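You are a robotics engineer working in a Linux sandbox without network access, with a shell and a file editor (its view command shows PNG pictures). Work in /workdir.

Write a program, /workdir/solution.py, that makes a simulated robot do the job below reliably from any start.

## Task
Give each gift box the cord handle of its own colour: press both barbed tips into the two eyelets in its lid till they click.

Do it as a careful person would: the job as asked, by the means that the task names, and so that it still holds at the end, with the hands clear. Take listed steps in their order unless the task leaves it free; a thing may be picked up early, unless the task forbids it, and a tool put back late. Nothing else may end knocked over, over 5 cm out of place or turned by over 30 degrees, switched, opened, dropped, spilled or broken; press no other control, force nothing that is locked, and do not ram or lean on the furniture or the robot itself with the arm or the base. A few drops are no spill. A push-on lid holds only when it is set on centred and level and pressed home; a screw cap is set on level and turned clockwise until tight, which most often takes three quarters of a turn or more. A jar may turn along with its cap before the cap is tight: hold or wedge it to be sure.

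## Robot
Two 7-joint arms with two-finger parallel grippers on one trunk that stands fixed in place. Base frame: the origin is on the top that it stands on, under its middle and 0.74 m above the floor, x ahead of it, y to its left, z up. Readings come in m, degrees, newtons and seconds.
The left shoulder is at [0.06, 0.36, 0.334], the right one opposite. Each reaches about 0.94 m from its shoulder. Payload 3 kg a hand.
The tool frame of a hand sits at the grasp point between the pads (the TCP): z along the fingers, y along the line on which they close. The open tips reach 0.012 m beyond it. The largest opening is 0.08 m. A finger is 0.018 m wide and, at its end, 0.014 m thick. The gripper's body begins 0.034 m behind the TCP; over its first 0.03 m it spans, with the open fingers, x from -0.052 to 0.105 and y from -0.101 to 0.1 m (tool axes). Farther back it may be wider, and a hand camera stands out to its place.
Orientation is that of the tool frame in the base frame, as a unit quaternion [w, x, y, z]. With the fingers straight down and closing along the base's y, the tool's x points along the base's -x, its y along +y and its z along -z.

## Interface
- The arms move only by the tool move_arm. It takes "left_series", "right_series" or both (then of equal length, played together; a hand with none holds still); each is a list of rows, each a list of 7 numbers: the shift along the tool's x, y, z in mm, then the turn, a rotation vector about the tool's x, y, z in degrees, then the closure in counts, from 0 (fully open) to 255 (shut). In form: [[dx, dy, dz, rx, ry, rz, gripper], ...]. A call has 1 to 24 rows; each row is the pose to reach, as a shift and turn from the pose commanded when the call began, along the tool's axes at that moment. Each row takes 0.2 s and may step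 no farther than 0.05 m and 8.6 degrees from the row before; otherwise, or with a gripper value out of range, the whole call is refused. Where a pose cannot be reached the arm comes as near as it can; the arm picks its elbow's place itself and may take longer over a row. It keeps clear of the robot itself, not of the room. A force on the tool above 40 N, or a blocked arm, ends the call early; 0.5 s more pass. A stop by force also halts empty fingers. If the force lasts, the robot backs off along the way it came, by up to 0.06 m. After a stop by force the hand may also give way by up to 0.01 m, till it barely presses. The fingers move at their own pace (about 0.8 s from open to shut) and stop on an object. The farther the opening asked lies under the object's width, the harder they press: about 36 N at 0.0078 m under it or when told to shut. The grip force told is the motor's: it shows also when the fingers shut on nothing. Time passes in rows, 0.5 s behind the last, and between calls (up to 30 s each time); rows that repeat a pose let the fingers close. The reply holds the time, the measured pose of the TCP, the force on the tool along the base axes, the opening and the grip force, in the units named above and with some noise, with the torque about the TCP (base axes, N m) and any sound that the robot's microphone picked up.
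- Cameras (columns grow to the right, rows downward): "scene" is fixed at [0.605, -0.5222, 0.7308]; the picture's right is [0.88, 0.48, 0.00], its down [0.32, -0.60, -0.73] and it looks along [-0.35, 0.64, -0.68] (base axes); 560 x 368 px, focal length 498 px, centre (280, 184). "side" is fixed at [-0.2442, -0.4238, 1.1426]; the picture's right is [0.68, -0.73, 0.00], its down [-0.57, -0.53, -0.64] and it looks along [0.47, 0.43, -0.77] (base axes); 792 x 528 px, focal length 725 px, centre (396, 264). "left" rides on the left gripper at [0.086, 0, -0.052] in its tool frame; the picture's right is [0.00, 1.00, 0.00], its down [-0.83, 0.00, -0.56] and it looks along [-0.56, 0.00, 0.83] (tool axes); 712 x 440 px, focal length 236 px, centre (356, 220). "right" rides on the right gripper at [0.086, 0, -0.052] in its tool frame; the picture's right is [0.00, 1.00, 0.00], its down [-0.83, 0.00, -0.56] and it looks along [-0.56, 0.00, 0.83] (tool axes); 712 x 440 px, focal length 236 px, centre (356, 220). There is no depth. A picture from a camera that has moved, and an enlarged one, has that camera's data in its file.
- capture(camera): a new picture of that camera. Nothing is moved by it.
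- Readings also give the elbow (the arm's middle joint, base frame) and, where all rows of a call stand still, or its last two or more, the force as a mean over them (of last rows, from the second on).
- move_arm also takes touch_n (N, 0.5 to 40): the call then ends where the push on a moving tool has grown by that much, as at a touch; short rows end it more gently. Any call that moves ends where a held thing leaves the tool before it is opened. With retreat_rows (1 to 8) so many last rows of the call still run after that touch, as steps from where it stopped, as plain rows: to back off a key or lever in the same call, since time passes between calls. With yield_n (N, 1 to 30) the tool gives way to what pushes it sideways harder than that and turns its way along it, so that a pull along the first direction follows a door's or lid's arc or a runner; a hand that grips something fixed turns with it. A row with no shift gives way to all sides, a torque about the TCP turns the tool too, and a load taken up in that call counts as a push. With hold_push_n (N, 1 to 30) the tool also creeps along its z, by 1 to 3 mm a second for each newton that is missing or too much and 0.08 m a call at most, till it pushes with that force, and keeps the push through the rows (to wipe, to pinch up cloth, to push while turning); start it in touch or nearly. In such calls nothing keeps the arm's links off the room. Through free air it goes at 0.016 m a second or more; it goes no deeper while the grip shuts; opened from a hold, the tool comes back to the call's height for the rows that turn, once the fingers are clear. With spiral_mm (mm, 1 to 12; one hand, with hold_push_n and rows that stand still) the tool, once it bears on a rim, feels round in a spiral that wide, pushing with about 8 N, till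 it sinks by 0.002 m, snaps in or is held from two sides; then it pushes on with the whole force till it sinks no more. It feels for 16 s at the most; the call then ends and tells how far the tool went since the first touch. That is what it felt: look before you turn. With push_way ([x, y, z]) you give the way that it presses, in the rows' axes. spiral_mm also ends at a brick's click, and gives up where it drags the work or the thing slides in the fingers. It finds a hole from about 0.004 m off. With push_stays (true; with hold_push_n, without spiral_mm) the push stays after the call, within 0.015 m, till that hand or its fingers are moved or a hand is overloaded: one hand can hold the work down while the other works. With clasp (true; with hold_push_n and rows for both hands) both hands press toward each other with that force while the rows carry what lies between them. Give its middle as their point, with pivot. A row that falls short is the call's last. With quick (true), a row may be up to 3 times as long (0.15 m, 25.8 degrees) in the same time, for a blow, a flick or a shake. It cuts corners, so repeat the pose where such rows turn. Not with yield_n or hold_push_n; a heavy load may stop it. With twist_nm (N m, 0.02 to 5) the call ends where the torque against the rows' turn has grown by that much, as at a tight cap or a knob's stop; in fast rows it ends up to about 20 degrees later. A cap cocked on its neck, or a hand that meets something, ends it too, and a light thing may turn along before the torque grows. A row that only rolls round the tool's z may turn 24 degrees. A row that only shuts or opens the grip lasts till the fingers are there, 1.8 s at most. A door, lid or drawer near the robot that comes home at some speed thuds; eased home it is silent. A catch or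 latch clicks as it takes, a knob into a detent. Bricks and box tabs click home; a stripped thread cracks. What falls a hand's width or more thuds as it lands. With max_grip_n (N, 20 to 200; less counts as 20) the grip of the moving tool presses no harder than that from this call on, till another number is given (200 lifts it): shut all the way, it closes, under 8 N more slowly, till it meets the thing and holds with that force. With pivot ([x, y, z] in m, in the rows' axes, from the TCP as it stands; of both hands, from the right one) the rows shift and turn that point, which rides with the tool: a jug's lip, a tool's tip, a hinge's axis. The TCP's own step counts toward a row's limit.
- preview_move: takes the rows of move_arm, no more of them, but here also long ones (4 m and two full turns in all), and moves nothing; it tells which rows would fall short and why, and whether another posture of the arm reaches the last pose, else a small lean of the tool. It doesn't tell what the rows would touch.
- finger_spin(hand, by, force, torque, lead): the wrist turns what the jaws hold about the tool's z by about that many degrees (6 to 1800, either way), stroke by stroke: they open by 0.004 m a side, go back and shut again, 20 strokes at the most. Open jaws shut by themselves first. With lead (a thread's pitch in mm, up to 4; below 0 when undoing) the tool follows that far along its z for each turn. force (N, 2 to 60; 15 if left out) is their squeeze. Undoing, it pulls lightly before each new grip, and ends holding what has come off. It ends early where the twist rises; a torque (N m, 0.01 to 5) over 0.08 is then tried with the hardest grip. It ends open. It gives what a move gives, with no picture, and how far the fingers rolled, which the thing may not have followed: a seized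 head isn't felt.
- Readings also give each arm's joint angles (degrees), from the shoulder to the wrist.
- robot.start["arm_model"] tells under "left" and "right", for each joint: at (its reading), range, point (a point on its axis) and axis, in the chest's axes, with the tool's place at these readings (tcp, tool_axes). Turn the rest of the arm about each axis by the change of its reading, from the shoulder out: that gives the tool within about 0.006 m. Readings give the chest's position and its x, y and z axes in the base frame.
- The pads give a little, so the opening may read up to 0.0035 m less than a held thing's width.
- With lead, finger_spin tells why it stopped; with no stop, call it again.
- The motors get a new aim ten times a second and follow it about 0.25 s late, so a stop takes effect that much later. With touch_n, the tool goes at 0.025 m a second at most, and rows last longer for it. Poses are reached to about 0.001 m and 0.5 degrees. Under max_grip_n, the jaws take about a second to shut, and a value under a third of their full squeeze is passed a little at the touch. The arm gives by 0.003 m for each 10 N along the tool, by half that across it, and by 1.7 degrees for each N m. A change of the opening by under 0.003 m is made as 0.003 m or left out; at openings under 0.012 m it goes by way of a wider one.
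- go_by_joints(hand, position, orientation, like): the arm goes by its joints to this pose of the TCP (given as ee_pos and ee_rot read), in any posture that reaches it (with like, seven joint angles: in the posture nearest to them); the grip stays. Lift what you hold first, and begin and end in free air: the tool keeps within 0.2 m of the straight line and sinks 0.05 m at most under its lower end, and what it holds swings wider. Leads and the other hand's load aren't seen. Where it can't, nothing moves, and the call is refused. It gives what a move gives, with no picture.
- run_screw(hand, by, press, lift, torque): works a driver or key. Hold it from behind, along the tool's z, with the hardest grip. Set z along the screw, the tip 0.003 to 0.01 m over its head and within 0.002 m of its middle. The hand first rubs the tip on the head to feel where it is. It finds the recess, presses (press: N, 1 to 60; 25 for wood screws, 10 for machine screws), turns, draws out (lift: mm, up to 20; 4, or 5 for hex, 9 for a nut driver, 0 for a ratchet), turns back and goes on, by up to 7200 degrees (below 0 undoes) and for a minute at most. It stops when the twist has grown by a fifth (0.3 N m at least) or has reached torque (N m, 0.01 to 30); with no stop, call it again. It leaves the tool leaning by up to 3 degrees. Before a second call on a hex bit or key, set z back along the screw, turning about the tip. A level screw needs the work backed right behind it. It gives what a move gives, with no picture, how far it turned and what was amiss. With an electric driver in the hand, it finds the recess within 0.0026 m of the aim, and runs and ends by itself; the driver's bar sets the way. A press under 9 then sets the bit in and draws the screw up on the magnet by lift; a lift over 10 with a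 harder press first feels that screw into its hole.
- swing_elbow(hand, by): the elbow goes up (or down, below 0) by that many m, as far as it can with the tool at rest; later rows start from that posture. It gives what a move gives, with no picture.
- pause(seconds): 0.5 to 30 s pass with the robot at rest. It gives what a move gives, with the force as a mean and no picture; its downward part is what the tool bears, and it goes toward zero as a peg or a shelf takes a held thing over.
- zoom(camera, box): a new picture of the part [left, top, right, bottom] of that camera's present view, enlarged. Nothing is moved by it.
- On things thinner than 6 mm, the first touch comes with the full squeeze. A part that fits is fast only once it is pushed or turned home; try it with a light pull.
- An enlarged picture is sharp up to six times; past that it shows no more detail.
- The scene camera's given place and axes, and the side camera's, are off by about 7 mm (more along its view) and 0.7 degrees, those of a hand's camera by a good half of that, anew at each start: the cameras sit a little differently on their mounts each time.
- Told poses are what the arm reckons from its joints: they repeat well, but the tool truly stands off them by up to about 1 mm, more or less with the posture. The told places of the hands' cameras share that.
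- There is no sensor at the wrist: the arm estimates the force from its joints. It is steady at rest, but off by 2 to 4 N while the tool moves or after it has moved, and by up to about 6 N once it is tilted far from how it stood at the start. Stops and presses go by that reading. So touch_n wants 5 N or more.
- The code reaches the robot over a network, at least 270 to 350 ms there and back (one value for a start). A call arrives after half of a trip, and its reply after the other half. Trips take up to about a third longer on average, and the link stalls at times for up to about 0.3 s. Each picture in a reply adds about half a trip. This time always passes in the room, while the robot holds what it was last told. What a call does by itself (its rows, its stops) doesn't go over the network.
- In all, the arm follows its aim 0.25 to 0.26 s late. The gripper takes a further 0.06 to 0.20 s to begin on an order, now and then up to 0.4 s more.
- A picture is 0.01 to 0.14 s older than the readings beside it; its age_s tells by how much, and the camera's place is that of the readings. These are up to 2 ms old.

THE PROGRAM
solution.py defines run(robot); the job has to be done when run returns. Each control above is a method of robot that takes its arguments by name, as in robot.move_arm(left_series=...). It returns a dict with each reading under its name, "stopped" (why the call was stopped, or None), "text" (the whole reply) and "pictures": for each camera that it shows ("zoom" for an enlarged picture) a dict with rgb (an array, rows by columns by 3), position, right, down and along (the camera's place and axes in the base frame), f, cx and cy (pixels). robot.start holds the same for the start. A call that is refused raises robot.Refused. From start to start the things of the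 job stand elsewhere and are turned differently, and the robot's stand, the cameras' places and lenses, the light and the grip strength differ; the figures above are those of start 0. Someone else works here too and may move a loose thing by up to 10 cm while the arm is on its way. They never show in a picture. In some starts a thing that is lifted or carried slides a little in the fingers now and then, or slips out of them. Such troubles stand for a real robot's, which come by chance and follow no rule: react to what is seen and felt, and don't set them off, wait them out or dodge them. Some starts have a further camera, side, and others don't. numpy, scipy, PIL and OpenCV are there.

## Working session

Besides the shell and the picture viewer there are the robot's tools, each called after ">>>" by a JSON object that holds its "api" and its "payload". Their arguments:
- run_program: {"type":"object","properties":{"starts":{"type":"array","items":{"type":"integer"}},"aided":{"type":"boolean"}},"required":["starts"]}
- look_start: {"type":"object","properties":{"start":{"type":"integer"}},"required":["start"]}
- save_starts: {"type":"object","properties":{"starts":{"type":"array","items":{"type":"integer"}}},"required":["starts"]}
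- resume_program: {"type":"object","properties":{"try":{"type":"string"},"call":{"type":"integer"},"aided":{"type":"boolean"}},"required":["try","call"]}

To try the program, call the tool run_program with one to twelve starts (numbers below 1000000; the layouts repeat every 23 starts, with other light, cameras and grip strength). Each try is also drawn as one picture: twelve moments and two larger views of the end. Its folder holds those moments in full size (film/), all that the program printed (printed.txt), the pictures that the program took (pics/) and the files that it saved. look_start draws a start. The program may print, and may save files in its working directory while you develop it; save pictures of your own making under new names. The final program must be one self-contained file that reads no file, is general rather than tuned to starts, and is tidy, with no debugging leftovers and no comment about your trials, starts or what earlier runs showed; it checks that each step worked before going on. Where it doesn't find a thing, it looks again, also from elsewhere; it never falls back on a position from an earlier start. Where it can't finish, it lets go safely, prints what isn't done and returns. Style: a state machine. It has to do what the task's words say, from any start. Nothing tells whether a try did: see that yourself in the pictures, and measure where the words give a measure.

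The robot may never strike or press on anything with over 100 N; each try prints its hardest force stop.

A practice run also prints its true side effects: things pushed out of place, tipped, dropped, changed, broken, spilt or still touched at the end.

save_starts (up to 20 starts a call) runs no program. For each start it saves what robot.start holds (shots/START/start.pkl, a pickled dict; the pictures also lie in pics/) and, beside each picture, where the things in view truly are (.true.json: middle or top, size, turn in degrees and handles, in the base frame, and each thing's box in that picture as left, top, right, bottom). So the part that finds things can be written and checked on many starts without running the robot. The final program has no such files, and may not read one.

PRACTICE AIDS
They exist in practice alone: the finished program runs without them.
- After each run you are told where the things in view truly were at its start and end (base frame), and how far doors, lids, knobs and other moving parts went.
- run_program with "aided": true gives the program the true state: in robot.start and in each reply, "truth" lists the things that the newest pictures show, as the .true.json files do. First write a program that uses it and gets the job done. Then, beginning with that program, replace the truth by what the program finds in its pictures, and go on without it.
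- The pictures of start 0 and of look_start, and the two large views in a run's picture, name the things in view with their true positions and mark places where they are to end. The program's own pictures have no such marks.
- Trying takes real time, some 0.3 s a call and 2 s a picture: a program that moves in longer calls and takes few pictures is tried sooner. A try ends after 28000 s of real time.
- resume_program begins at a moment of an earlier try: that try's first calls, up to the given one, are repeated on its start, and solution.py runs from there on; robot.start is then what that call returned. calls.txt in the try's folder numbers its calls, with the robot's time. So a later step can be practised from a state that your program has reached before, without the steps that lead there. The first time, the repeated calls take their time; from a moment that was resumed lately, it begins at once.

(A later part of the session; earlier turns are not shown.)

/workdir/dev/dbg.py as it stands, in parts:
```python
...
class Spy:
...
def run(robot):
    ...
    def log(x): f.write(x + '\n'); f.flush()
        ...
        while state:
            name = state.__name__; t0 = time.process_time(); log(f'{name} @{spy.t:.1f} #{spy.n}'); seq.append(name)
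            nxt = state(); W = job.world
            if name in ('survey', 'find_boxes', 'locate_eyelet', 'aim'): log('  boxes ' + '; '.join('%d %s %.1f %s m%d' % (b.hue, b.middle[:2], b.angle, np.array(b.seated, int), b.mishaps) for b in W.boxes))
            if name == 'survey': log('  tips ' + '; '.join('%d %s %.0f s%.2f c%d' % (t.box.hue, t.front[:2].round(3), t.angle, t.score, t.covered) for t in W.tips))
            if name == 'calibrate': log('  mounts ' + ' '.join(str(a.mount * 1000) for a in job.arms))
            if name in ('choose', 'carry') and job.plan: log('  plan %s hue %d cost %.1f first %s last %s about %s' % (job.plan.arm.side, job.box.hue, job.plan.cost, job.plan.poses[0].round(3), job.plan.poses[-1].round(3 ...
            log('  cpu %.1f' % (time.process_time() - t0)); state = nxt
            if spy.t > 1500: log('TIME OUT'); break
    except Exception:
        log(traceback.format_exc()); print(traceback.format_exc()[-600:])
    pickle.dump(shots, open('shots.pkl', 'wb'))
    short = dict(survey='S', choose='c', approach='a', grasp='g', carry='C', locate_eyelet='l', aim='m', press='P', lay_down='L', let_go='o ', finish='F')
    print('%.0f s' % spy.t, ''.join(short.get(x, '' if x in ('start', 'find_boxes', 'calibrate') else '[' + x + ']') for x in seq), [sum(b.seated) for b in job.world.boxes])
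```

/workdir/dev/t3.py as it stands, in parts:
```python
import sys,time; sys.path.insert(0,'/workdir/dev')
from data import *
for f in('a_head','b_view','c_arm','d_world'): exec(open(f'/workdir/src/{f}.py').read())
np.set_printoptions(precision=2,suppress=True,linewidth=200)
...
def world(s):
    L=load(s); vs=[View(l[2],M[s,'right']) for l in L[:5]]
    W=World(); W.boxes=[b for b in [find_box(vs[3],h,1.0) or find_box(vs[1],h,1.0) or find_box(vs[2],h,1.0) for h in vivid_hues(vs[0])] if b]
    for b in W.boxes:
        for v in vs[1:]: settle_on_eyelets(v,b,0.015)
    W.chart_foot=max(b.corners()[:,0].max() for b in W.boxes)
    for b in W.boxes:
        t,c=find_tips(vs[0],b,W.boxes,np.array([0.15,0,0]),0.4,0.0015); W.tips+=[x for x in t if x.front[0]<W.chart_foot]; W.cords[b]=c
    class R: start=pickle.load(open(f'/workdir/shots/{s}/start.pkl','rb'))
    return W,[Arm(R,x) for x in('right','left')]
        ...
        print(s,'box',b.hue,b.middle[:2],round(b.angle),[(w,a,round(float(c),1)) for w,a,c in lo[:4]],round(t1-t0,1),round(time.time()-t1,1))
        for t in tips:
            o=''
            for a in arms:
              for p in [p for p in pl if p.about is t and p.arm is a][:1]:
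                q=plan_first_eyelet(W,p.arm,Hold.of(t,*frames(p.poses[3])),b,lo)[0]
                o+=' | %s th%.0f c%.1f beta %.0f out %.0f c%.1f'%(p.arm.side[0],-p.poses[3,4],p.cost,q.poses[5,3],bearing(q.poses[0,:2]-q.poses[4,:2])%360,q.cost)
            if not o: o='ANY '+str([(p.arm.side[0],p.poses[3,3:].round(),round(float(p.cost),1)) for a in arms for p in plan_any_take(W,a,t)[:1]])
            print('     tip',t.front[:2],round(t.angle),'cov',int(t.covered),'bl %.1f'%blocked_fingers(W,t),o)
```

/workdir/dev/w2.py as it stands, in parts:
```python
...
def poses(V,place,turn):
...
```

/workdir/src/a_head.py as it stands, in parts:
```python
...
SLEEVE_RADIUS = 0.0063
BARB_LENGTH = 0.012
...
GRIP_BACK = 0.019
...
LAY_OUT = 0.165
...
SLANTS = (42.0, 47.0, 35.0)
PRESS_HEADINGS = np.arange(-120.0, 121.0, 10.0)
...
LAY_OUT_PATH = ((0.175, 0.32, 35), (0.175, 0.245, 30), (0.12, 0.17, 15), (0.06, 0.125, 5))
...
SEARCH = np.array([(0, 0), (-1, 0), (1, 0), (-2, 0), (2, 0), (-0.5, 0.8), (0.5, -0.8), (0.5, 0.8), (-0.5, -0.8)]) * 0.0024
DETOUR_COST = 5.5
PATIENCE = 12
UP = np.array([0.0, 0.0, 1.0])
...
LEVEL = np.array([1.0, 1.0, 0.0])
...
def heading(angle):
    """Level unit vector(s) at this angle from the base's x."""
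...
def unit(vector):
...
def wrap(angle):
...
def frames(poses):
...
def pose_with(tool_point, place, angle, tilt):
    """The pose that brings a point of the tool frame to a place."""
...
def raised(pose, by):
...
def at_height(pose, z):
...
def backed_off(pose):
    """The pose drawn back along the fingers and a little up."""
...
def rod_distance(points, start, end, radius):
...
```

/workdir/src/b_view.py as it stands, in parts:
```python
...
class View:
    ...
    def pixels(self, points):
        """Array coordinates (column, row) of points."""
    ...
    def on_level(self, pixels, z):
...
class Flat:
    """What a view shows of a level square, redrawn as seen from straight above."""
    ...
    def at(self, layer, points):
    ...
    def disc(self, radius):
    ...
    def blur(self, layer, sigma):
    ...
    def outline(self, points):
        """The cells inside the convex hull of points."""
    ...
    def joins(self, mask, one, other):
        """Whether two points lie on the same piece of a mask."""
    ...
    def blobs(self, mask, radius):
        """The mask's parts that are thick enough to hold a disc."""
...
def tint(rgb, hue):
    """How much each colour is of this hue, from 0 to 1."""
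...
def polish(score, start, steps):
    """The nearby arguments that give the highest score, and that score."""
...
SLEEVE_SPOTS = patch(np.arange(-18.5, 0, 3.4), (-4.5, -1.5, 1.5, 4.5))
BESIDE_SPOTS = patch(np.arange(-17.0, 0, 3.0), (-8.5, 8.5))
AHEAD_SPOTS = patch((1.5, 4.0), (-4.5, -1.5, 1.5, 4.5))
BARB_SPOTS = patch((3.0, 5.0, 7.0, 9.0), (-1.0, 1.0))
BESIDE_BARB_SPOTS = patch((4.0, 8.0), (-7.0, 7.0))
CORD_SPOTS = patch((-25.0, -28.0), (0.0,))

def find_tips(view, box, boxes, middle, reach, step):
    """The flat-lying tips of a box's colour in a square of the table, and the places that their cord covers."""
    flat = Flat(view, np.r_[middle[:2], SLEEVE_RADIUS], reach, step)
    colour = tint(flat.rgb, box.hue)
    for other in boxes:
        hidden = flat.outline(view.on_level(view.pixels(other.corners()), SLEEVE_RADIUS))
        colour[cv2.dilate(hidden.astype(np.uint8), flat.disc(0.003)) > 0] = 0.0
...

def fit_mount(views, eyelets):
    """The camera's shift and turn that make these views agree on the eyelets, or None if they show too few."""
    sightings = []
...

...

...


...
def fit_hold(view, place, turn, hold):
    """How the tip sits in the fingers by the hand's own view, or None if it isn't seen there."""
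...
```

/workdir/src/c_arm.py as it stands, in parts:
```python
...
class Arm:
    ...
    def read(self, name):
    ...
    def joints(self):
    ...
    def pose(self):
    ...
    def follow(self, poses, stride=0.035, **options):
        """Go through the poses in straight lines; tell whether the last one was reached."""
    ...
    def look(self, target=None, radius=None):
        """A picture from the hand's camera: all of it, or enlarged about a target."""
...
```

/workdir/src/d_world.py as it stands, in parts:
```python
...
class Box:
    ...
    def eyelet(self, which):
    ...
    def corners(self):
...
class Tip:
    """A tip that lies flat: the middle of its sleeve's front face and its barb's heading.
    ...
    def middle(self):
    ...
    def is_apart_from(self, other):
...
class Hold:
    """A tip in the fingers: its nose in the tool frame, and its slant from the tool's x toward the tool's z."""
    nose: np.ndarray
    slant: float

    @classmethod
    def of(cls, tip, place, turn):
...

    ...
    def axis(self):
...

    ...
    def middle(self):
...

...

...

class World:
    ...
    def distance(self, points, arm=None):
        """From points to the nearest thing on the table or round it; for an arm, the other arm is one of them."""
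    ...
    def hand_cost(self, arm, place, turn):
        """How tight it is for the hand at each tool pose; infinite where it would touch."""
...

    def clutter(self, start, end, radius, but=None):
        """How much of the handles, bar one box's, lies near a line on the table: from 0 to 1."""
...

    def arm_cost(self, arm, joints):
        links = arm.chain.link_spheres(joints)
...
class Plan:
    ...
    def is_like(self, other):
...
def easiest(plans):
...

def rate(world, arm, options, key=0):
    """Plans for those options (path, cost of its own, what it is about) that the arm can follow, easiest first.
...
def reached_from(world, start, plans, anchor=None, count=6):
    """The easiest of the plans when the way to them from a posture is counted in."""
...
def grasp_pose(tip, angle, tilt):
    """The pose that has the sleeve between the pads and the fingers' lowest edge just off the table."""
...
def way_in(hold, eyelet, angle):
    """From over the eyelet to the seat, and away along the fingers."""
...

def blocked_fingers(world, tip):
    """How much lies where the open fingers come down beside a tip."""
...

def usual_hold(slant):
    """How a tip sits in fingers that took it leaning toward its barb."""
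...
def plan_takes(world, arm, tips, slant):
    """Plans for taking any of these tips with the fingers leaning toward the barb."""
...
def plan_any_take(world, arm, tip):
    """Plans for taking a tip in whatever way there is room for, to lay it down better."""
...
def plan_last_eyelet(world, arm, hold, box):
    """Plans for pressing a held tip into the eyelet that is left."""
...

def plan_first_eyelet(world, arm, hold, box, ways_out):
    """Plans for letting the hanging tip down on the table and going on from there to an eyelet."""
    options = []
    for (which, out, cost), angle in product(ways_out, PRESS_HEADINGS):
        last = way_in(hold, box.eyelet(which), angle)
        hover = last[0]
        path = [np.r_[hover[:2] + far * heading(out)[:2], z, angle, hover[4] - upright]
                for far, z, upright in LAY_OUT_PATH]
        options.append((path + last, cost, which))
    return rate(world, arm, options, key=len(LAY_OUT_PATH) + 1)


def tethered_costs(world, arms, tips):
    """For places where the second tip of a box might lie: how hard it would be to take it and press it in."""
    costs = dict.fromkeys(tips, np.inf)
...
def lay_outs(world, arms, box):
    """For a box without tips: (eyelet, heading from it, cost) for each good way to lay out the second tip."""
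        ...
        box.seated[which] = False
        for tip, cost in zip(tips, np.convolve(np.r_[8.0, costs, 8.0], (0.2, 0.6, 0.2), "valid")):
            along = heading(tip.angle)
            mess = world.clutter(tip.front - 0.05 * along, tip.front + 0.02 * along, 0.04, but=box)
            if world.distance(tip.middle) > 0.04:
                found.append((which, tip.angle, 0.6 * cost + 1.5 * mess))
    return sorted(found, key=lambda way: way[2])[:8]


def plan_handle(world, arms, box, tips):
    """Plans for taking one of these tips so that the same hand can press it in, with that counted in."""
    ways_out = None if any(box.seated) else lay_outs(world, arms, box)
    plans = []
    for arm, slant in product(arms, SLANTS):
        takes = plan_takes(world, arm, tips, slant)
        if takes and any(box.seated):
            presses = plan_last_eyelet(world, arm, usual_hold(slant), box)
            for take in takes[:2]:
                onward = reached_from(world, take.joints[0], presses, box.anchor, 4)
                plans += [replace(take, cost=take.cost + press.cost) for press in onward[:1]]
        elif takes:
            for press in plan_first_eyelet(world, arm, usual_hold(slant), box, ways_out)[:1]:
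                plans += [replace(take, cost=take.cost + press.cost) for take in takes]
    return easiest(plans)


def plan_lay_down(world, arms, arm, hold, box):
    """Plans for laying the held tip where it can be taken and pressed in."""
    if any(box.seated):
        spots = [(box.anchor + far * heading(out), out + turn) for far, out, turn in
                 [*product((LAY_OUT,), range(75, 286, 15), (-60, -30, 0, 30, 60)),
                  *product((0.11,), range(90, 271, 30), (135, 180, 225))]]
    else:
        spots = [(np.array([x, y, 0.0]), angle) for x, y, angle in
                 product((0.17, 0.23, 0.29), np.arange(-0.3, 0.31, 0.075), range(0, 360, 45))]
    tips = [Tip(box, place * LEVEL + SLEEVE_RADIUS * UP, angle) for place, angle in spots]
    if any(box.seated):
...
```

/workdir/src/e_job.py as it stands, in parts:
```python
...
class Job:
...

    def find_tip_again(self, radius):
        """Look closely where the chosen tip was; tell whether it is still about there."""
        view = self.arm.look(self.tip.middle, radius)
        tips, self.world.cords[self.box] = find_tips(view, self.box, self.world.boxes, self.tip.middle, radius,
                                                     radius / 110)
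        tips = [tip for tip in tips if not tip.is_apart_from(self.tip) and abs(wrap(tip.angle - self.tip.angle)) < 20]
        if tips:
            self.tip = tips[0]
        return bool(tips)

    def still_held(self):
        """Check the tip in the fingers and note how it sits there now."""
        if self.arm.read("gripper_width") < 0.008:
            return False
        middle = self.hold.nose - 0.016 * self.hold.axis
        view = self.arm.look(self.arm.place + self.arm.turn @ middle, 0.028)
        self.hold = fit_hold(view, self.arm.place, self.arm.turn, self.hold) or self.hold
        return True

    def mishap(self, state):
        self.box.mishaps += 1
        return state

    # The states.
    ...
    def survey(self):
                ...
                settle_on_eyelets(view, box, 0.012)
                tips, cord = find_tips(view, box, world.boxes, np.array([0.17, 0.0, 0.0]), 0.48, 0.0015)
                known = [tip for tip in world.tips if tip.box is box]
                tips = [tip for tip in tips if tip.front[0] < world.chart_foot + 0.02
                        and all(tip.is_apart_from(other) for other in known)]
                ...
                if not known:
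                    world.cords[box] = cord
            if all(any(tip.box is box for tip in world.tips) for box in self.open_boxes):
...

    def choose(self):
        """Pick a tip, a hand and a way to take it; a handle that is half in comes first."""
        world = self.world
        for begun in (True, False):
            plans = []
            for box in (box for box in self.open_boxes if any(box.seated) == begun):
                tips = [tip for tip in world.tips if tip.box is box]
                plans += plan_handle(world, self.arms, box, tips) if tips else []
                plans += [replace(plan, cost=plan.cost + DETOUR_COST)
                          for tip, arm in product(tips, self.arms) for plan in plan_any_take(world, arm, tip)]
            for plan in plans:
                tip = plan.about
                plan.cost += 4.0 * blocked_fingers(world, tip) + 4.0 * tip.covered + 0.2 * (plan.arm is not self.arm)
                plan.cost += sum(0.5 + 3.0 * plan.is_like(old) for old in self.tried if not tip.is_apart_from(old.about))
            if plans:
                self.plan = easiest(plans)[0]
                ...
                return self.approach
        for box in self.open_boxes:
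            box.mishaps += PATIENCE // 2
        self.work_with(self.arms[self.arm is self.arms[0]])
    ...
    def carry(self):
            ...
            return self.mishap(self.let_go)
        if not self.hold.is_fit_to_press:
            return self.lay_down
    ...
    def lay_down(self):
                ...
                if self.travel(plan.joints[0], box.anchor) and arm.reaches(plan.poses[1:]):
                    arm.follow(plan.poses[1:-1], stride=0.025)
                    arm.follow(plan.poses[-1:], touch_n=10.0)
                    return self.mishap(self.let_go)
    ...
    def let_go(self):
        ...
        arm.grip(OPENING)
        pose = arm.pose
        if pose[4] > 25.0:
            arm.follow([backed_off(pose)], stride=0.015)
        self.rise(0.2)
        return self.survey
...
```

```bash
cd /workdir && cat > dev/ed.py <<'E'
A,B,C,D,J=['/workdir/src/'+x+'.py' for x in('a_head','b_view','c_arm','d_world','e_job')]
def sub(f,a,b,c=1):
    s=open(f).read(); assert s.count(a)>=1,(f,a); open(f,'w').write(s.replace(a,b,c))
def fn(f,start,end,new):
    """replace from the line that starts with start up to (not including) end"""
    s=open(f).read(); i=s.index(start); j=len(s) if end is None else s.index(end,i+1); open(f,'w').write(s[:i]+new+s[j:])
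E
python - <<'E'
import sys; sys.path.insert(0,'/workdir/dev')
from ed import *
# --- view: tips
fn(B,'def find_tips(','def fit_mount','''class Traces:
    """What a view shows of one box's handle in a square of the table."""

    def __init__(self, view, box, boxes, middle, reach, step):
        self.box, self.boxes = box, boxes
        self.flat = flat = Flat(view, np.r_[middle[:2], SLEEVE_RADIUS], reach, step)
        self.colour = colour = tint(flat.rgb, box.hue)
        for other in boxes:
            hidden = flat.outline(view.on_level(view.pixels(other.corners()), SLEEVE_RADIUS))
            colour[cv2.dilate(hidden.astype(np.uint8), flat.disc(0.003)) > 0] = 0.0
        for blob in flat.blobs(colour > 0.5, 0.012):
            colour[cv2.dilate(blob.astype(np.uint8), flat.disc(0.006)) > 0] = 0.0
        self.soft, self.light = flat.blur(colour, 0.0007), flat.blur(np.log(flat.rgb.min(-1) + 10), 0.0007)

    @property
    def places(self):
        """The places that the handle covers."""
        return self.flat.points[self.colour > 0.35]

    def marks(self, values):
        """For a sleeve's front and heading: the colour on, beside and ahead of it, the barb and the cord."""
        axes = np.array([heading(values[2]), heading(values[2] + 90.0)])

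        def mean(layer, spots):
            return self.flat.at(layer, np.r_[values[:2], 0.0] + spots @ axes).mean()

        barb = np.clip(mean(self.light, BARB_SPOTS) - mean(self.light, BESIDE_BARB_SPOTS), -0.3, 0.6)
        return (mean(self.soft, SLEEVE_SPOTS), mean(self.soft, BESIDE_SPOTS), mean(self.soft, AHEAD_SPOTS),
                barb, mean(self.soft, CORD_SPOTS))

    def match(self, values):
        return np.dot(self.marks(values), (1.0, -0.6, -0.45, 0.4, 0.1))

    def tip_near(self, values):
        values, score = polish(self.match, values, np.array([0.002, 0.002, 8.0]))
        return Tip(self.box, np.r_[values[:2], SLEEVE_RADIUS], wrap(values[2]), score)

    def tips(self):
        """The tips that lie flat, the clearest first."""
        flat, found, tips = self.flat, [], []
        for blob in flat.blobs(self.colour > 0.5, 0.004):
            places = flat.points[blob][:, :2]
            order = places[np.argsort(places @ np.linalg.eigh(np.cov(places.T))[1][:, 1])]
            for part in np.array_split(order, int(np.clip(len(order) * flat.step ** 2 / 0.00016, 1, 6))):
                guesses = (np.r_[part.mean(0) + 0.011 * heading(angle)[:2], angle] for angle in range(0, 360, 15))
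                found.append(self.tip_near(max(guesses, key=self.match)))
        for tip in sorted(found, key=lambda tip: -tip.score):
            has_barb = self.marks(np.r_[tip.front[:2], tip.angle])[3] > 0.08
            if tip.score > 0.68 and has_barb and all(tip.is_apart_from(other) for other in tips):
                tips.append(tip)
        if len(tips) > 1:
            any_colour = np.max([tint(flat.rgb, other.hue) for other in self.boxes], 0)
            ends = tips[0].middle, tips[1].middle
            covered = flat.joins(any_colour > 0.15, *ends) and not flat.joins(self.colour > 0.15, *ends)
            tips[0].covered = tips[1].covered = covered
        return tips


''')
# --- world
fn(D,'    def clutter(','    def arm_cost','''    def cord_gap(self, start, end, boxes):
        """How far from a line on the table the handles of these boxes keep, but for a few specks."""
        places = np.vstack([np.ones((6, 3))] + [self.cords[box] for box in boxes if box in self.cords])
        return np.partition(rod_distance(places * LEVEL, start * LEVEL, end * LEVEL, 0.0), 5)[5]

    def tangle(self, start, end, box):
        """How likely this box's handle is to catch another when laid along a line: from 0 to 1."""
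        gap = self.cord_gap(start, end, [other for other in self.boxes if other is not box])
        return float(np.clip((0.06 - gap) / 0.05, 0.0, 1.0) ** 2)

    def table_room(self, arms, start, end):
        """How far a line on the table keeps from the boxes, the chart and the robot."""
        places = np.linspace(start, end, 6) * LEVEL + 0.03 * UP
        return min(self.distance(places, arm).min() for arm in arms)

''')
fn(D,'def blocked_fingers','def usual_hold','''def crowding(world, tip):
    """The cost of cords where the fingers close on a tip; another handle's may be lifted along."""
    place, side = tip.front - GRIP_BACK * heading(tip.angle), heading(tip.angle + 90.0)
    own = min(world.cord_gap(place + 0.02 * way, place + 0.026 * way, [tip.box]) for way in (side, -side))
    other = world.cord_gap(place - 0.024 * side, place + 0.024 * side, set(world.boxes) - {tip.box})
    return 1.5 * (own < 0.008) + 7.0 * (other < 0.014) + 4.0 * tip.covered


''')
fn(D,'def plan_first_eyelet','def tethered_costs','''def plan_first_eyelet(world, arm, hold, box, ways_out):
    """Plans for letting the hanging tip down on the table and going on from there to an eyelet in view."""
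    options = []
    for (which, out, cost), angle in product(ways_out, PRESS_HEADINGS):
        last = way_in(hold, box.eyelet(which), angle)
        hover = last[0]
        path = [np.r_[hover[:2] + far * heading(out)[:2], z, angle, hover[4] - upright]
                for far, z, upright in LAY_OUT_PATH]
        if abs(wrap(out - angle)) >= 75.0:
            options.append((path + last, cost, which))
    return rate(world, arm, options, key=len(LAY_OUT_PATH) + 1)


''')
fn(D,'        for tip, cost in zip(tips, np.convolve','def plan_lay_down','''        for tip, cost in zip(tips, np.convolve(np.r_[8.0, costs, 8.0], (0.2, 0.6, 0.2), "valid")):
            line = tip.front - 0.06 * heading(tip.angle), tip.front + 0.02 * heading(tip.angle)
            if world.table_room(arms, *line) > 0.025:
                found.append((which, tip.angle, 0.6 * cost + 6.0 * world.tangle(*line, box)))
    return sorted(found, key=lambda way: way[2])[:8]


def press_costs(world, arms, box):
    """For each arm and slant: how hard it is to press the first tip into a box."""
    ways_out = lay_outs(world, arms, box)
    return {(arm, slant): least_cost(plan_first_eyelet(world, arm, usual_hold(slant), box, ways_out))
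            for arm, slant in product(arms, SLANTS)}


def plan_handle(world, arms, box, tips):
    """Plans for taking one of these tips, with what follows counted in: pressing it in, or else laying it anew."""
    plans = []
    if any(box.seated):
        rest = 3.0
        for arm, slant in product(arms, SLANTS):
            takes = plan_takes(world, arm, tips, slant)
            presses = plan_last_eyelet(world, arm, usual_hold(slant), box) if takes else []
            plans += [replace(take, cost=take.cost + least_cost(reached_from(world, take.joints[0], presses, box.anchor)))
                      for take in takes[:2]]
    else:
        costs = press_costs(world, arms, box)
        rest = min(*costs.values(), 20.0)
        plans += [replace(take, cost=take.cost + cost) for (arm, slant), cost in costs.items()
                  for take in plan_takes(world, arm, tips, slant)]
    plans += [replace(take, cost=take.cost + DETOUR_COST + box.mishaps + rest)
              for arm, tip in product(arms, tips) for take in plan_any_take(world, arm, tip)]
    return easiest(plans)


''')
fn(D,'def plan_lay_down',None,'''def better_places(world, arms, box):
    """(cost, tip, where its cord comes from) for places where a box's tip would lie well."""
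    def lying(place, angle):
        return Tip(box, place * LEVEL + SLEEVE_RADIUS * UP, angle)

    if any(box.seated):
        spots = [*product((LAY_OUT,), range(75, 286, 15), (-60, -30, 0, 30, 60)),
                 *product((0.11,), range(90, 271, 30), (135, 180, 225))]
        costs = tethered_costs(world, arms, [lying(box.anchor + far * heading(out), out + turn)
                                             for far, out, turn in spots])
        places = [(cost, tip, box.anchor + 0.08 * unit((tip.front - box.anchor) * LEVEL)) for tip, cost in costs.items()]
    else:
        tips = [lying(np.array([x, y, 0.0]), angle) for x, y, angle in
                product((0.16, 0.22, 0.28, 0.34), np.arange(-0.36, 0.37, 0.08), range(0, 360, 45))]
        costs = dict.fromkeys(tips, np.inf)
        for (arm, slant), press in press_costs(world, arms, box).items():
            for take in plan_takes(world, arm, tips, slant) if slant == SLANTS[0] else []:
                costs[take.about] = min(costs[take.about], 2.0 * take.cost + min(press, 20.0))
        places = [(cost + 0.3 * bool(bend), tip, tip.front - TRAIL * heading(tip.angle + bend))
                  for (tip, cost), bend in product(costs.items(), (0, -50, 50))]
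    return [(cost + 6.0 * world.tangle(source, tip.front, box), tip, source) for cost, tip, source in places
            if np.isfinite(cost) and world.table_room(arms, source, tip.front) > 0.025]


def plan_lay_down(world, arms, arm, hold, box):
    """Plans for laying the held tip where it can be taken and pressed in, with its cord drawn out behind it."""
    backward = hold.axis[0] < 0
    tilt = np.clip(-wrap(hold.slant - 180.0 * backward), -46.0, 24.0)
    options = []
    for cost, tip, source in sorted(better_places(world, arms, box), key=lambda place: place[0])[:150]:
        end = pose_with(hold.nose, tip.front + BARB_LENGTH * heading(tip.angle), tip.angle + 180.0 * (not backward), tilt)
        end[2] = max(end[2], grasp_pose(tip, 0.0, tilt)[2]) + 0.001
        back = np.r_[(source - end[:3])[:2], 0.0, 0.0, 0.0]
        stops = ((0.0, 0.12),) if any(box.seated) else ((1.0, 0.32), (1.0, 0.245), (0.45, 0.115))
        path = [at_height(end + share * back, z) for share, z in stops]
        options.append((path + [raised(end, 0.025), end, backed_off(end)], cost, tip))
    return rate(world, arm, options, key=len(options[0][0]) - 2) if options else []
''')
sub(D,'def rate(world','''def least_cost(plans):
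    return min((plan.cost for plan in plans), default=np.inf)


def rate(world''')
sub(D,'''    nose: np.ndarray
    slant: float
''','''    nose: np.ndarray
    slant: float
    is_seen: bool = True
''')
sub(A,'HOVER = ','TRAIL = 0.18\nHOVER = ')
sub(A,'DETOUR_COST = 5.5','DETOUR_COST = 3.5')
# --- job
fn(J,'    def find_tip_again','    def mishap','''    def find_tip_again(self, radius):
        """Look closely where the chosen tip was; tell whether it is still about there."""
        old = self.tip
        traces = Traces(self.arm.look(old.middle, radius), self.box, self.world.boxes, old.middle, radius, radius / 110)
        tip = traces.tip_near(np.r_[old.front[:2], old.angle])
        if tip.score < 0.6 or tip.is_apart_from(old) or abs(wrap(tip.angle - old.angle)) > 20.0:
            return False
        self.tip = tip
        return True

    def still_held(self):
        """Check that the tip is in the fingers, and note how it sits there now."""
        arm = self.arm
        if arm.read("gripper_width") < 0.008:
            return False
        view = arm.look(arm.place + arm.turn @ self.hold.middle, 0.028)
        self.hold = fit_hold(view, arm.place, arm.turn, self.hold) or replace(self.hold, is_seen=False)
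        return True

    def can_press(self):
        return self.hold.is_fit_to_press and (self.hold.is_seen or self.box.mishaps > 3)

''')
sub(J,'if not self.hold.is_fit_to_press:','if not self.can_press():',2)
sub(J,'''                tips, cord = find_tips(view, box, world.boxes, np.array([0.17, 0.0, 0.0]), 0.48, 0.0015)
''','''                traces = Traces(view, box, world.boxes, np.array([0.17, 0.0, 0.0]), 0.48, 0.0015)
''')
sub(J,'tips = [tip for tip in tips if tip.front[0]','tips = [tip for tip in traces.tips() if tip.front[0]')
sub(J,'world.cords[box] = cord','world.cords[box] = traces.places')
fn(J,'    def choose','        for box in self.open_boxes:\n            box.mishaps','''    def choose(self):
        """Pick a tip, a hand and a way to take it; a handle that is half in is preferred."""
        world, plans = self.world, []
        for box in self.open_boxes:
            tips = [tip for tip in world.tips if tip.box is box]
            plans += plan_handle(world, self.arms, box, tips) if tips else []
        costs = {tip: crowding(world, tip) - 4.0 * any(tip.box.seated) for tip in world.tips}
        for plan in plans:
            plan.cost += costs[plan.about] + 0.2 * (plan.arm is not self.arm)
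            plan.cost += sum(0.5 + 3.0 * plan.is_like(old) for old in self.tried if not plan.about.is_apart_from(old.about))
        if plans:
            self.plan = easiest(plans)[0]
            self.tip = self.plan.about
            return self.approach
''')
sub(J,'''                    arm.follow(plan.poses[1:-1], stride=0.025)
                    arm.follow(plan.poses[-1:], touch_n=10.0)''','''                    arm.follow(plan.poses[1:-2], stride=0.025)
                    arm.follow(plan.poses[-2:-1], touch_n=10.0)''')
sub(J,'''        pose = arm.pose
        if pose[4] > 25.0:
            arm.follow([backed_off(pose)], stride=0.015)
''','''        clear = backed_off(arm.pose)
        if arm.place[2] < 0.12 and np.isfinite(self.world.hand_cost(arm, *frames([clear]))[0]):
            arm.follow([clear], stride=0.015)
''')
sub('/workdir/dev/t3.py','t,c=find_tips(vs[0],b,W.boxes,np.array([0.15,0,0]),0.4,0.0015);','T=Traces(vs[0],b,W.boxes,np.array([0.15,0,0]),0.4,0.0015); t,c=T.tips(),T.places;')
fn('/workdir/dev/t3.py',"        for t in tips:",None,'''        for t in tips:
            o=''
            for a in arms:
              for p in [p for p in pl if p.about is t and p.arm is a][:1]:
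                fwd=abs(wrap(p.poses[3,3]-t.angle))>90 and p.poses[3,4]<-30
                o+=' | %s %s tilt %.0f c%.1f'%(p.arm.side[0],'DIRECT' if fwd else 'relay',p.poses[3,4],p.cost)
            print('     tip',t.front[:2],round(t.angle),'cov',int(t.covered),'cr %.1f'%crowding(W,t),o)
        if pl and not (abs(wrap(pl[0].poses[3,3]-pl[0].about.angle))>90 and pl[0].poses[3,4]<-30):
            t0=time.time(); p=pl[0]; q=reached_from(W,p.joints[0],plan_lay_down(W,arms,p.arm,Hold.of(p.about,*frames(p.poses[3])),b),None,12)
            print('        lay',[(x.about.front[:2],x.about.angle,x.poses[0,:2],round(float(x.cost),1)) for x in q[:2]],round(time.time()-t0,1))
''')
sub('/workdir/dev/dbg.py','spy.t > 1500','spy.t > 800')
E
(python dev/t3.py 0 1 2 3 4 5 > /tmp/a.txt 2>&1 &  OMP_NUM_THREADS=1 python dev/t3.py 6 7 8 9 10 11 > /tmp/b.txt 2>&1; wait); cat /tmp/a.txt /tmp/b.txt | sed 's/array//g' | cut -c1-170
```

```text
0 box -81.5 [0.45 0.24] 101 [(1, 120, 1.2), (1, 135, 1.3), (1, 105, 2.1), (1, 210, 4.1)] 0.3 2.0
     tip [0.3  0.05] 8 cov 0 cr 0.0  | r DIRECT tilt -35 c2.1 | l DIRECT tilt -42 c3.2
     tip [ 0.31 -0.01] 8 cov 0 cr 0.0  | r DIRECT tilt -35 c2.1 | l DIRECT tilt -42 c3.0
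0 box -23.5 [0.44 0.04] 96 [(1, 165, 2.3), (1, 150, 4.2), (0, 210, 4.4), (1, 180, 4.8)] 0.3 2.2
     tip [ 0.32 -0.13] 14 cov 0 cr 0.0  | r relay tilt -14 c6.3 | l relay tilt 0 c6.1
     tip [ 0.3  -0.07] 14 cov 0 cr 0.0  | r relay tilt -14 c6.2 | l relay tilt 0 c6.1
        lay [(([ 0.22, -0.2 ]), 225, ([ 0.35, -0.07]), 4.2), (([ 0.34, -0.36]), 225, ([ 0.47, -0.23]), 4.2)] 4.2
0 box 132.5 [ 0.45 -0.13] 63 [(0, 225, 1.5), (0, 240, 1.5), (0, 210, 1.7), (0, 255, 2.2)] 0.3 2.6
     tip [0.32 0.3 ] -29 cov 0 cr 0.0  | r relay tilt -14 c5.3 | l relay tilt -28 c6.3
     tip [0.29 0.25] -28 cov 0 cr 0.0  | r relay tilt 14 c5.1 | l relay tilt -28 c5.8
        lay [(([0.22, 0.12]), 180, ([0.34, 0.26]), 2.9), (([0.28, 0.2 ]), 45, ([0.15, 0.07]), 3.2)] 4.4
1 box -79.5 [0.42 0.1 ] 118 [(1, 135, 1.7), (1, 150, 1.7), (1, 120, 1.7), (1, 165, 1.9)] 0.3 2.9
     tip [ 0.33 -0.02] -18 cov 1 cr 11.0  | r DIRECT tilt -42 c2.4 | l DIRECT tilt -42 c2.4
     tip [ 0.31 -0.08] -15 cov 1 cr 11.0  | r DIRECT tilt -42 c2.6 | l DIRECT tilt -42 c2.4
1 box -22.5 [ 0.41 -0.06] 101 [(0, 210, 2.3), (0, 195, 2.5), (0, 225, 4.2), (0, 240, 4.8)] 0.3 2.4
     tip [ 0.25 -0.13] 33 cov 0 cr 0.0  | r relay tilt -28 c6.6 | l relay tilt 0 c6.2
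     tip [ 0.28 -0.19] 32 cov 0 cr 0.0  | r relay tilt -28 c6.7 | l relay tilt 0 c6.2
        lay [(([ 0.22, -0.12]), 135, ([ 0.35, -0.25]), 3.6), (([ 0.22, -0.12]), 135, ([ 0.35, -0.25]), 3.7)] 4.2
1 box 130.5 [ 0.45 -0.28] 76 [(0, 225, 1.2), (0, 180, 1.3), (0, 240, 1.3), (0, 210, 1.3)] 0.3 1.9
     tip [ 0.25 -0.01] 25 cov 0 cr 7.0  | r relay tilt -14 c5.1 | l DIRECT tilt -35 c1.9
     tip [0.22 0.04] 31 cov 0 cr 7.0  | r relay tilt 0 c5.0 | l relay tilt -14 c5.2
2 box -82.5 [0.47 0.21] 85 [(1, 165, 1.4), (1, 150, 1.5), (1, 135, 1.5), (1, 120, 2.1)] 0.3 2.3
     tip [0.29 0.01] 14 cov 0 cr 0.0  | r DIRECT tilt -42 c2.4 | l DIRECT tilt -42 c3.0
     tip [ 0.31 -0.05] 16 cov 0 cr 0.0  | r relay tilt -14 c5.1 | l DIRECT tilt -42 c3.0
2 box -25.5 [0.43 0.05] 72 [(0, 165, 2.5), (0, 240, 4.8), (1, 120, 4.8), (1, 180, 5.3)] 0.3 2.3
     tip [ 0.34 -0.16] -6 cov 0 cr 0.0  | r relay tilt 0 c7.3 | l DIRECT tilt -35 c3.7
     tip [ 0.34 -0.1 ] -7 cov 0 cr 0.0  | r DIRECT tilt -42 c4.5 | l DIRECT tilt -35 c3.7
2 box 134.5 [ 0.44 -0.13] 74 [(0, 240, 1.2), (0, 225, 1.4), (0, 255, 1.9), (0, 210, 2.2)] 0.3 2.7
     tip [0.29 0.13] 5 cov 0 cr 0.0  | r DIRECT tilt -42 c2.2 | l relay tilt -28 c5.2
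     tip [0.29 0.19] 6 cov 0 cr 0.0  | r DIRECT tilt -35 c2.9 | l relay tilt -28 c5.5
3 box -81.5 [0.44 0.23] 70 [(1, 150, 1.5), (1, 135, 1.6), (0, 150, 2.0), (1, 165, 2.1)] 0.3 2.0
     tip [0.27 0.09] 20 cov 0 cr 0.0  | r DIRECT tilt -42 c3.4 | l DIRECT tilt -42 c4.7
     tip [0.29 0.03] 19 cov 0 cr 0.0  | r DIRECT tilt -42 c3.1 | l DIRECT tilt -42 c3.8
3 box -24.5 [0.42 0.04] 60 [(0, 210, 2.2), (0, 195, 2.4), (0, 225, 4.1), (0, 120, 4.6)] 0.3 2.7
     tip [ 0.29 -0.11] -17 cov 0 cr 0.0  | r DIRECT tilt -47 c5.6 | l DIRECT tilt -42 c2.4
     tip [ 0.27 -0.16] -16 cov 0 cr 0.0  | r relay tilt -28 c6.4 | l DIRECT tilt -42 c2.4
3 box 132.5 [ 0.43 -0.2 ] 86 [(0, 180, 1.3), (0, 240, 1.4), (0, 195, 1.5), (0, 225, 1.5)] 0.3 2.3
     tip [0.27 0.19] -8 cov 0 cr 0.0  | r relay tilt 0 c5.5 | l relay tilt -28 c6.3
     tip [0.26 0.13] -9 cov 0 cr 0.0  | r DIRECT tilt -42 c2.6 | l relay tilt -28 c6.0
4 box -85.5 [0.42 0.09] 85 [(1, 165, 1.9), (1, 135, 1.9), (1, 150, 2.0), (0, 165, 2.2)] 0.3 2.5
     tip [ 0.35 -0.04] 7 cov 0 cr 0.0  | r DIRECT tilt -42 c2.7 | l DIRECT tilt -47 c4.8
     tip [ 0.36 -0.1 ] 7 cov 0 cr 0.0  | r relay tilt -14 c6.2 | l DIRECT tilt -47 c4.8
4 box -27.5 [ 0.43 -0.08] 88 [(0, 225, 4.8), (0, 210, 4.9), (0, 195, 6.4), (1, 165, 8.2)] 0.3 2.0
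     tip [ 0.29 -0.15] 17 cov 0 cr 0.0  | r relay tilt -28 c8.8 | l relay tilt 0 c8.5
     tip [ 0.31 -0.21] 17 cov 0 cr 0.0  | r relay tilt -14 c9.3 | l relay tilt 0 c8.5
        lay [(([ 0.16, -0.2 ]), 225, ([ 0.34, -0.22]), 6.2), (([ 0.16, -0.2 ]), 225, ([ 0.34, -0.22]), 6.3)] 3.8
4 box 135.5 [ 0.43 -0.23] 104 [(0, 195, 1.4), (0, 210, 1.5), (0, 225, 1.7), (0, 240, 2.3)] 0.3 1.9
     tip [ 0.25 -0.02] -4 cov 0 cr 0.0  | r relay tilt 14 c6.5 | l DIRECT tilt -35 c4.2
     tip [0.26 0.04] -6 cov 0 cr 0.0  | r relay tilt 0 c6.4 | l relay tilt -14 c6.5
5 box -82.5 [0.32 0.12] 93 [(1, 120, 1.6), (1, 105, 2.2), (0, 195, 2.3), (0, 180, 3.8)] 0.3 2.3
     tip [ 0.24 -0.05] 27 cov 0 cr 0.0  | r relay tilt -14 c7.4 | l DIRECT tilt -35 c6.2
     tip [0.22 0.  ] 27 cov 0 cr 0.0  | r relay tilt -14 c6.7 | l relay tilt -14 c6.7
5 box -24.5 [ 0.35 -0.05] 74 [(0, 210, 4.8), (0, 225, 4.8), (0, 120, 4.8), (0, 195, 5.2)] 0.2 2.1
     tip [ 0.11 -0.17] 0 cov 0 cr 0.0 
     tip [ 0.11 -0.11] 0 cov 0 cr 0.0  | r relay tilt -42 c13.0 | l relay tilt -42 c12.3
        lay [] 2.4
5 box 133.5 [ 0.34 -0.21] 96 [(0, 225, 2.2), (0, 180, 2.6), (0, 240, 2.6), (1, 195, 2.9)] 0.3 1.7
     tip [0.17 0.19] 39 cov 0 cr 0.0 
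     tip [0.21 0.14] 41 cov 0 cr 0.0  | r relay tilt -28 c9.2
        lay [(([ 0.16, -0.12]), 180, ([ 0.28, -0.26]), 10.5), (([ 0.16, -0.12]), 180, ([ 0.28, -0.26]), 10.9)] 2.8
6 box -77.5 [0.45 0.1 ] 112 [(1, 120, 1.4), (1, 135, 1.5), (1, 150, 1.7), (1, 165, 1.9)] 0.3 2.6
     tip [ 0.32 -0.15] -24 cov 1 cr 11.0  | r DIRECT tilt -47 c3.8 | l DIRECT tilt -42 c2.6
     tip [ 0.35 -0.09] -24 cov 1 cr 11.0  | r DIRECT tilt -42 c1.9 | l DIRECT tilt -42 c2.6
6 box -19.5 [ 0.44 -0.09] 109 [(1, 165, 4.0), (1, 240, 5.1), (0, 210, 5.3), (1, 195, 8.1)] 0.2 2.3
     tip [ 0.22 -0.13] -3 cov 0 cr 0.0  | r relay tilt -28 c8.4 | l DIRECT tilt -35 c5.4
     tip [ 0.21 -0.19] -4 cov 0 cr 0.0  | r relay tilt -42 c8.9 | l relay tilt -28 c7.9
6 box 129.5 [ 0.41 -0.28] 87 [(0, 180, 1.3), (0, 240, 1.4), (0, 195, 1.4), (0, 225, 1.5)] 0.3 1.7
     tip [0.32 0.03] -11 cov 0 cr 0.0  | r relay tilt 0 c23.5 | l relay tilt 0 c23.5
     tip [0.34 0.08] -13 cov 0 cr 0.0  | r relay tilt 0 c23.5 | l relay tilt -14 c23.6
        lay [(([0.34, 0.04]), 0, ([0.16, 0.04]), 20.5), (([0.34, 0.28]), 45, ([0.21, 0.15]), 20.5)] 3.7
7 box -83.5 [0.42 0.17] 81 [(1, 165, 1.4), (1, 120, 1.5), (1, 150, 1.5), (1, 135, 1.6)] 0.4 2.5
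     tip [0.37 0.03] 30 cov 0 cr 0.0  | r DIRECT tilt -42 c2.6 | l DIRECT tilt -42 c2.7
     tip [0.35 0.08] 27 cov 0 cr 0.0  | r DIRECT tilt -42 c2.5 | l DIRECT tilt -42 c2.7
7 box -23.5 [0.46 0.01] 86 [(0, 195, 4.4), (0, 210, 4.8), (0, 225, 4.8), (1, 225, 5.1)] 0.2 2.0
     tip [ 0.31 -0.13] 28 cov 0 cr 0.0  | r DIRECT tilt -47 c8.5 | l relay tilt -14 c8.7
     tip [ 0.34 -0.19] 26 cov 0 cr 0.0  | l relay tilt -14 c8.8
7 box 132.5 [ 0.43 -0.17] 69 [(0, 225, 1.2), (0, 240, 1.4), (0, 210, 1.4), (0, 255, 2.1)] 0.3 2.4
     tip [0.2  0.08] -13 cov 0 cr 0.0  | r relay tilt 0 c5.3 | l relay tilt -28 c5.7
     tip [0.22 0.14] -13 cov 0 cr 0.0  | r relay tilt 0 c5.3 | l relay tilt -28 c6.1
        lay [(([0.28, 0.2 ]), 45, ([0.15, 0.07]), 2.8), (([0.28, 0.2 ]), 45, ([0.15, 0.07]), 3.0)] 4.2
8 box -79.5 [0.35 0.25] 84 [(1, 135, 2.0), (1, 120, 2.3), (0, 180, 3.3), (1, 105, 4.2)] 0.3 1.3
     tip [ 0.21 -0.02] 10 cov 1 cr 4.0  | r relay tilt -14 c24.3 | l relay tilt -14 c23.6
     tip [0.2  0.04] 12 cov 1 cr 4.0  | r relay tilt -14 c23.6 | l relay tilt -28 c23.9
        lay [(([ 0.34, -0.28]), 315, ([ 0.21, -0.15]), 20.9), (([ 0.34, -0.28]), 315, ([ 0.21, -0.15]), 20.9)] 2.6
8 box -22.5 [0.34 0.09] 90 [(1, 135, 5.9), (1, 180, 7.1), (0, 195, 7.6), (1, 165, 8.4)] 0.3 1.9
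     tip [0.16 0.  ] 31 cov 0 cr 7.0  | r relay tilt 24 c11.2 | l relay tilt 24 c11.4
     tip [ 0.17 -0.06] 21 cov 0 cr 7.0  | r relay tilt -28 c11.3 | l relay tilt -14 c11.1
        lay [(([ 0.16, -0.12]), 180, ([ 0.28, -0.26]), 13.9), (([ 0.16, -0.12]), 180, ([ 0.28, -0.26]), 13.9)] 3.0
8 box 130.5 [ 0.33 -0.05] 93 [(0, 240, 1.9), (0, 195, 2.0), (0, 210, 2.1), (0, 225, 2.1)] 0.3 2.3
     tip [0.25 0.16] 11 cov 0 cr 0.0  | r relay tilt 0 c6.9
     tip [0.26 0.11] 10 cov 0 cr 0.0  | r DIRECT tilt -42 c6.1 | l relay tilt 0 c8.9
9 box -85.5 [0.45 0.17] 64 [(0, 165, 1.3), (1, 150, 1.4), (1, 135, 1.6), (0, 150, 2.0)] 0.3 2.6
     tip [ 0.38 -0.04] 18 cov 0 cr 0.0  | r DIRECT tilt -42 c2.0 | l DIRECT tilt -42 c3.4
     tip [ 0.4 -0.1] 19 cov 0 cr 0.0 
9 box -27.5 [ 0.45 -0.  ] 87 [(0, 165, 4.3), (0, 150, 4.4), (0, 135, 4.8), (1, 150, 4.8)] 0.3 2.3
     tip [ 0.25 -0.12] 22 cov 0 cr 0.0  | r relay tilt -28 c8.8 | l relay tilt 0 c8.4
     tip [ 0.28 -0.17] 26 cov 0 cr 0.0  | r relay tilt -28 c8.9 | l relay tilt 0 c8.4
        lay [(([ 0.28, -0.2 ]), 315, ([ 0.15, -0.07]), 20.6), (([0.28, 0.04]), 45, ([ 0.15, -0.09]), 20.6)] 4.2
9 box 135.5 [ 0.42 -0.23] 110 [(0, 210, 1.5), (0, 225, 1.7), (0, 240, 1.8), (1, 210, 1.9)] 0.4 2.4
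     tip [0.2  0.05] -33 cov 0 cr 0.0  | r relay tilt 0 c6.4 | l relay tilt -28 c6.6
     tip [0.23 0.1 ] -30 cov 0 cr 0.0  | r relay tilt 0 c6.3 | l relay tilt -28 c6.6
        lay [(([0.28, 0.04]), 315, ([0.15, 0.17]), 3.6), (([0.28, 0.2 ]), 45, ([0.15, 0.07]), 3.6)] 4.3
10 box -76.5 [0.45 0.18] 62 [(0, 165, 1.4), (1, 150, 1.5), (1, 135, 1.6), (0, 150, 2.0)] 0.3 2.6
     tip [ 0.34 -0.04] -12 cov 0 cr 7.0  | r DIRECT tilt -42 c1.8 | l DIRECT tilt -42 c3.4
     tip [ 0.33 -0.1 ] -15 cov 0 cr 7.0  | r DIRECT tilt -42 c2.2 | l DIRECT tilt -42 c3.4
10 box -20.5 [ 0.43 -0.04] 67 [(0, 225, 4.2), (0, 210, 4.6), (0, 240, 4.8), (0, 255, 4.8)] 0.3 2.7
     tip [ 0.26 -0.15] 19 cov 0 cr 0.0  | r relay tilt -28 c8.3 | l relay tilt 0 c7.8
     tip [ 0.24 -0.1 ] 18 cov 0 cr 0.0  | r relay tilt -28 c8.1 | l DIRECT tilt -35 c5.0
10 box 130.5 [ 0.47 -0.19] 86 [(0, 225, 1.5), (0, 210, 1.7), (0, 180, 1.7), (0, 195, 1.8)] 0.3 2.6
     tip [0.29 0.11] 38 cov 0 cr 0.0  | r DIRECT tilt -42 c2.9 | l DIRECT tilt -42 c2.1
     tip [0.33 0.06] 38 cov 0 cr 0.0  | r DIRECT tilt -42 c3.0 | l DIRECT tilt -42 c2.1
11 box -73.5 [0.45 0.22] 63 [(1, 150, 1.4), (0, 165, 1.5), (1, 135, 1.6), (0, 150, 2.0)] 0.3 2.3
     tip [0.33 0.  ] -13 cov 0 cr 7.0  | r DIRECT tilt -42 c2.2 | l DIRECT tilt -42 c3.3
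     tip [0.34 0.06] -12 cov 0 cr 7.0  | r DIRECT tilt -42 c2.2 | l DIRECT tilt -42 c4.5
11 box -18.5 [0.46 0.03] 86 [(0, 210, 4.8), (1, 135, 4.8), (1, 225, 5.2), (0, 195, 5.3)] 0.3 2.3
     tip [ 0.3  -0.07] 0 cov 0 cr 0.0  | r relay tilt -14 c9.0 | l DIRECT tilt -47 c7.5
     tip [ 0.29 -0.13] -3 cov 0 cr 0.0  | r relay tilt -28 c9.1 | l DIRECT tilt -47 c7.5
11 box 126.5 [ 0.45 -0.12] 100 [(0, 240, 1.5), (0, 195, 1.6), (0, 225, 1.7), (0, 210, 1.7)] 0.3 2.6
     tip [0.27 0.18] -10 cov 0 cr 0.0  | r relay tilt 0 c5.3 | l relay tilt -28 c5.9
     tip [0.25 0.12] -11 cov 0 cr 0.0  | r DIRECT tilt -42 c2.7 | l relay tilt -28 c5.7
```

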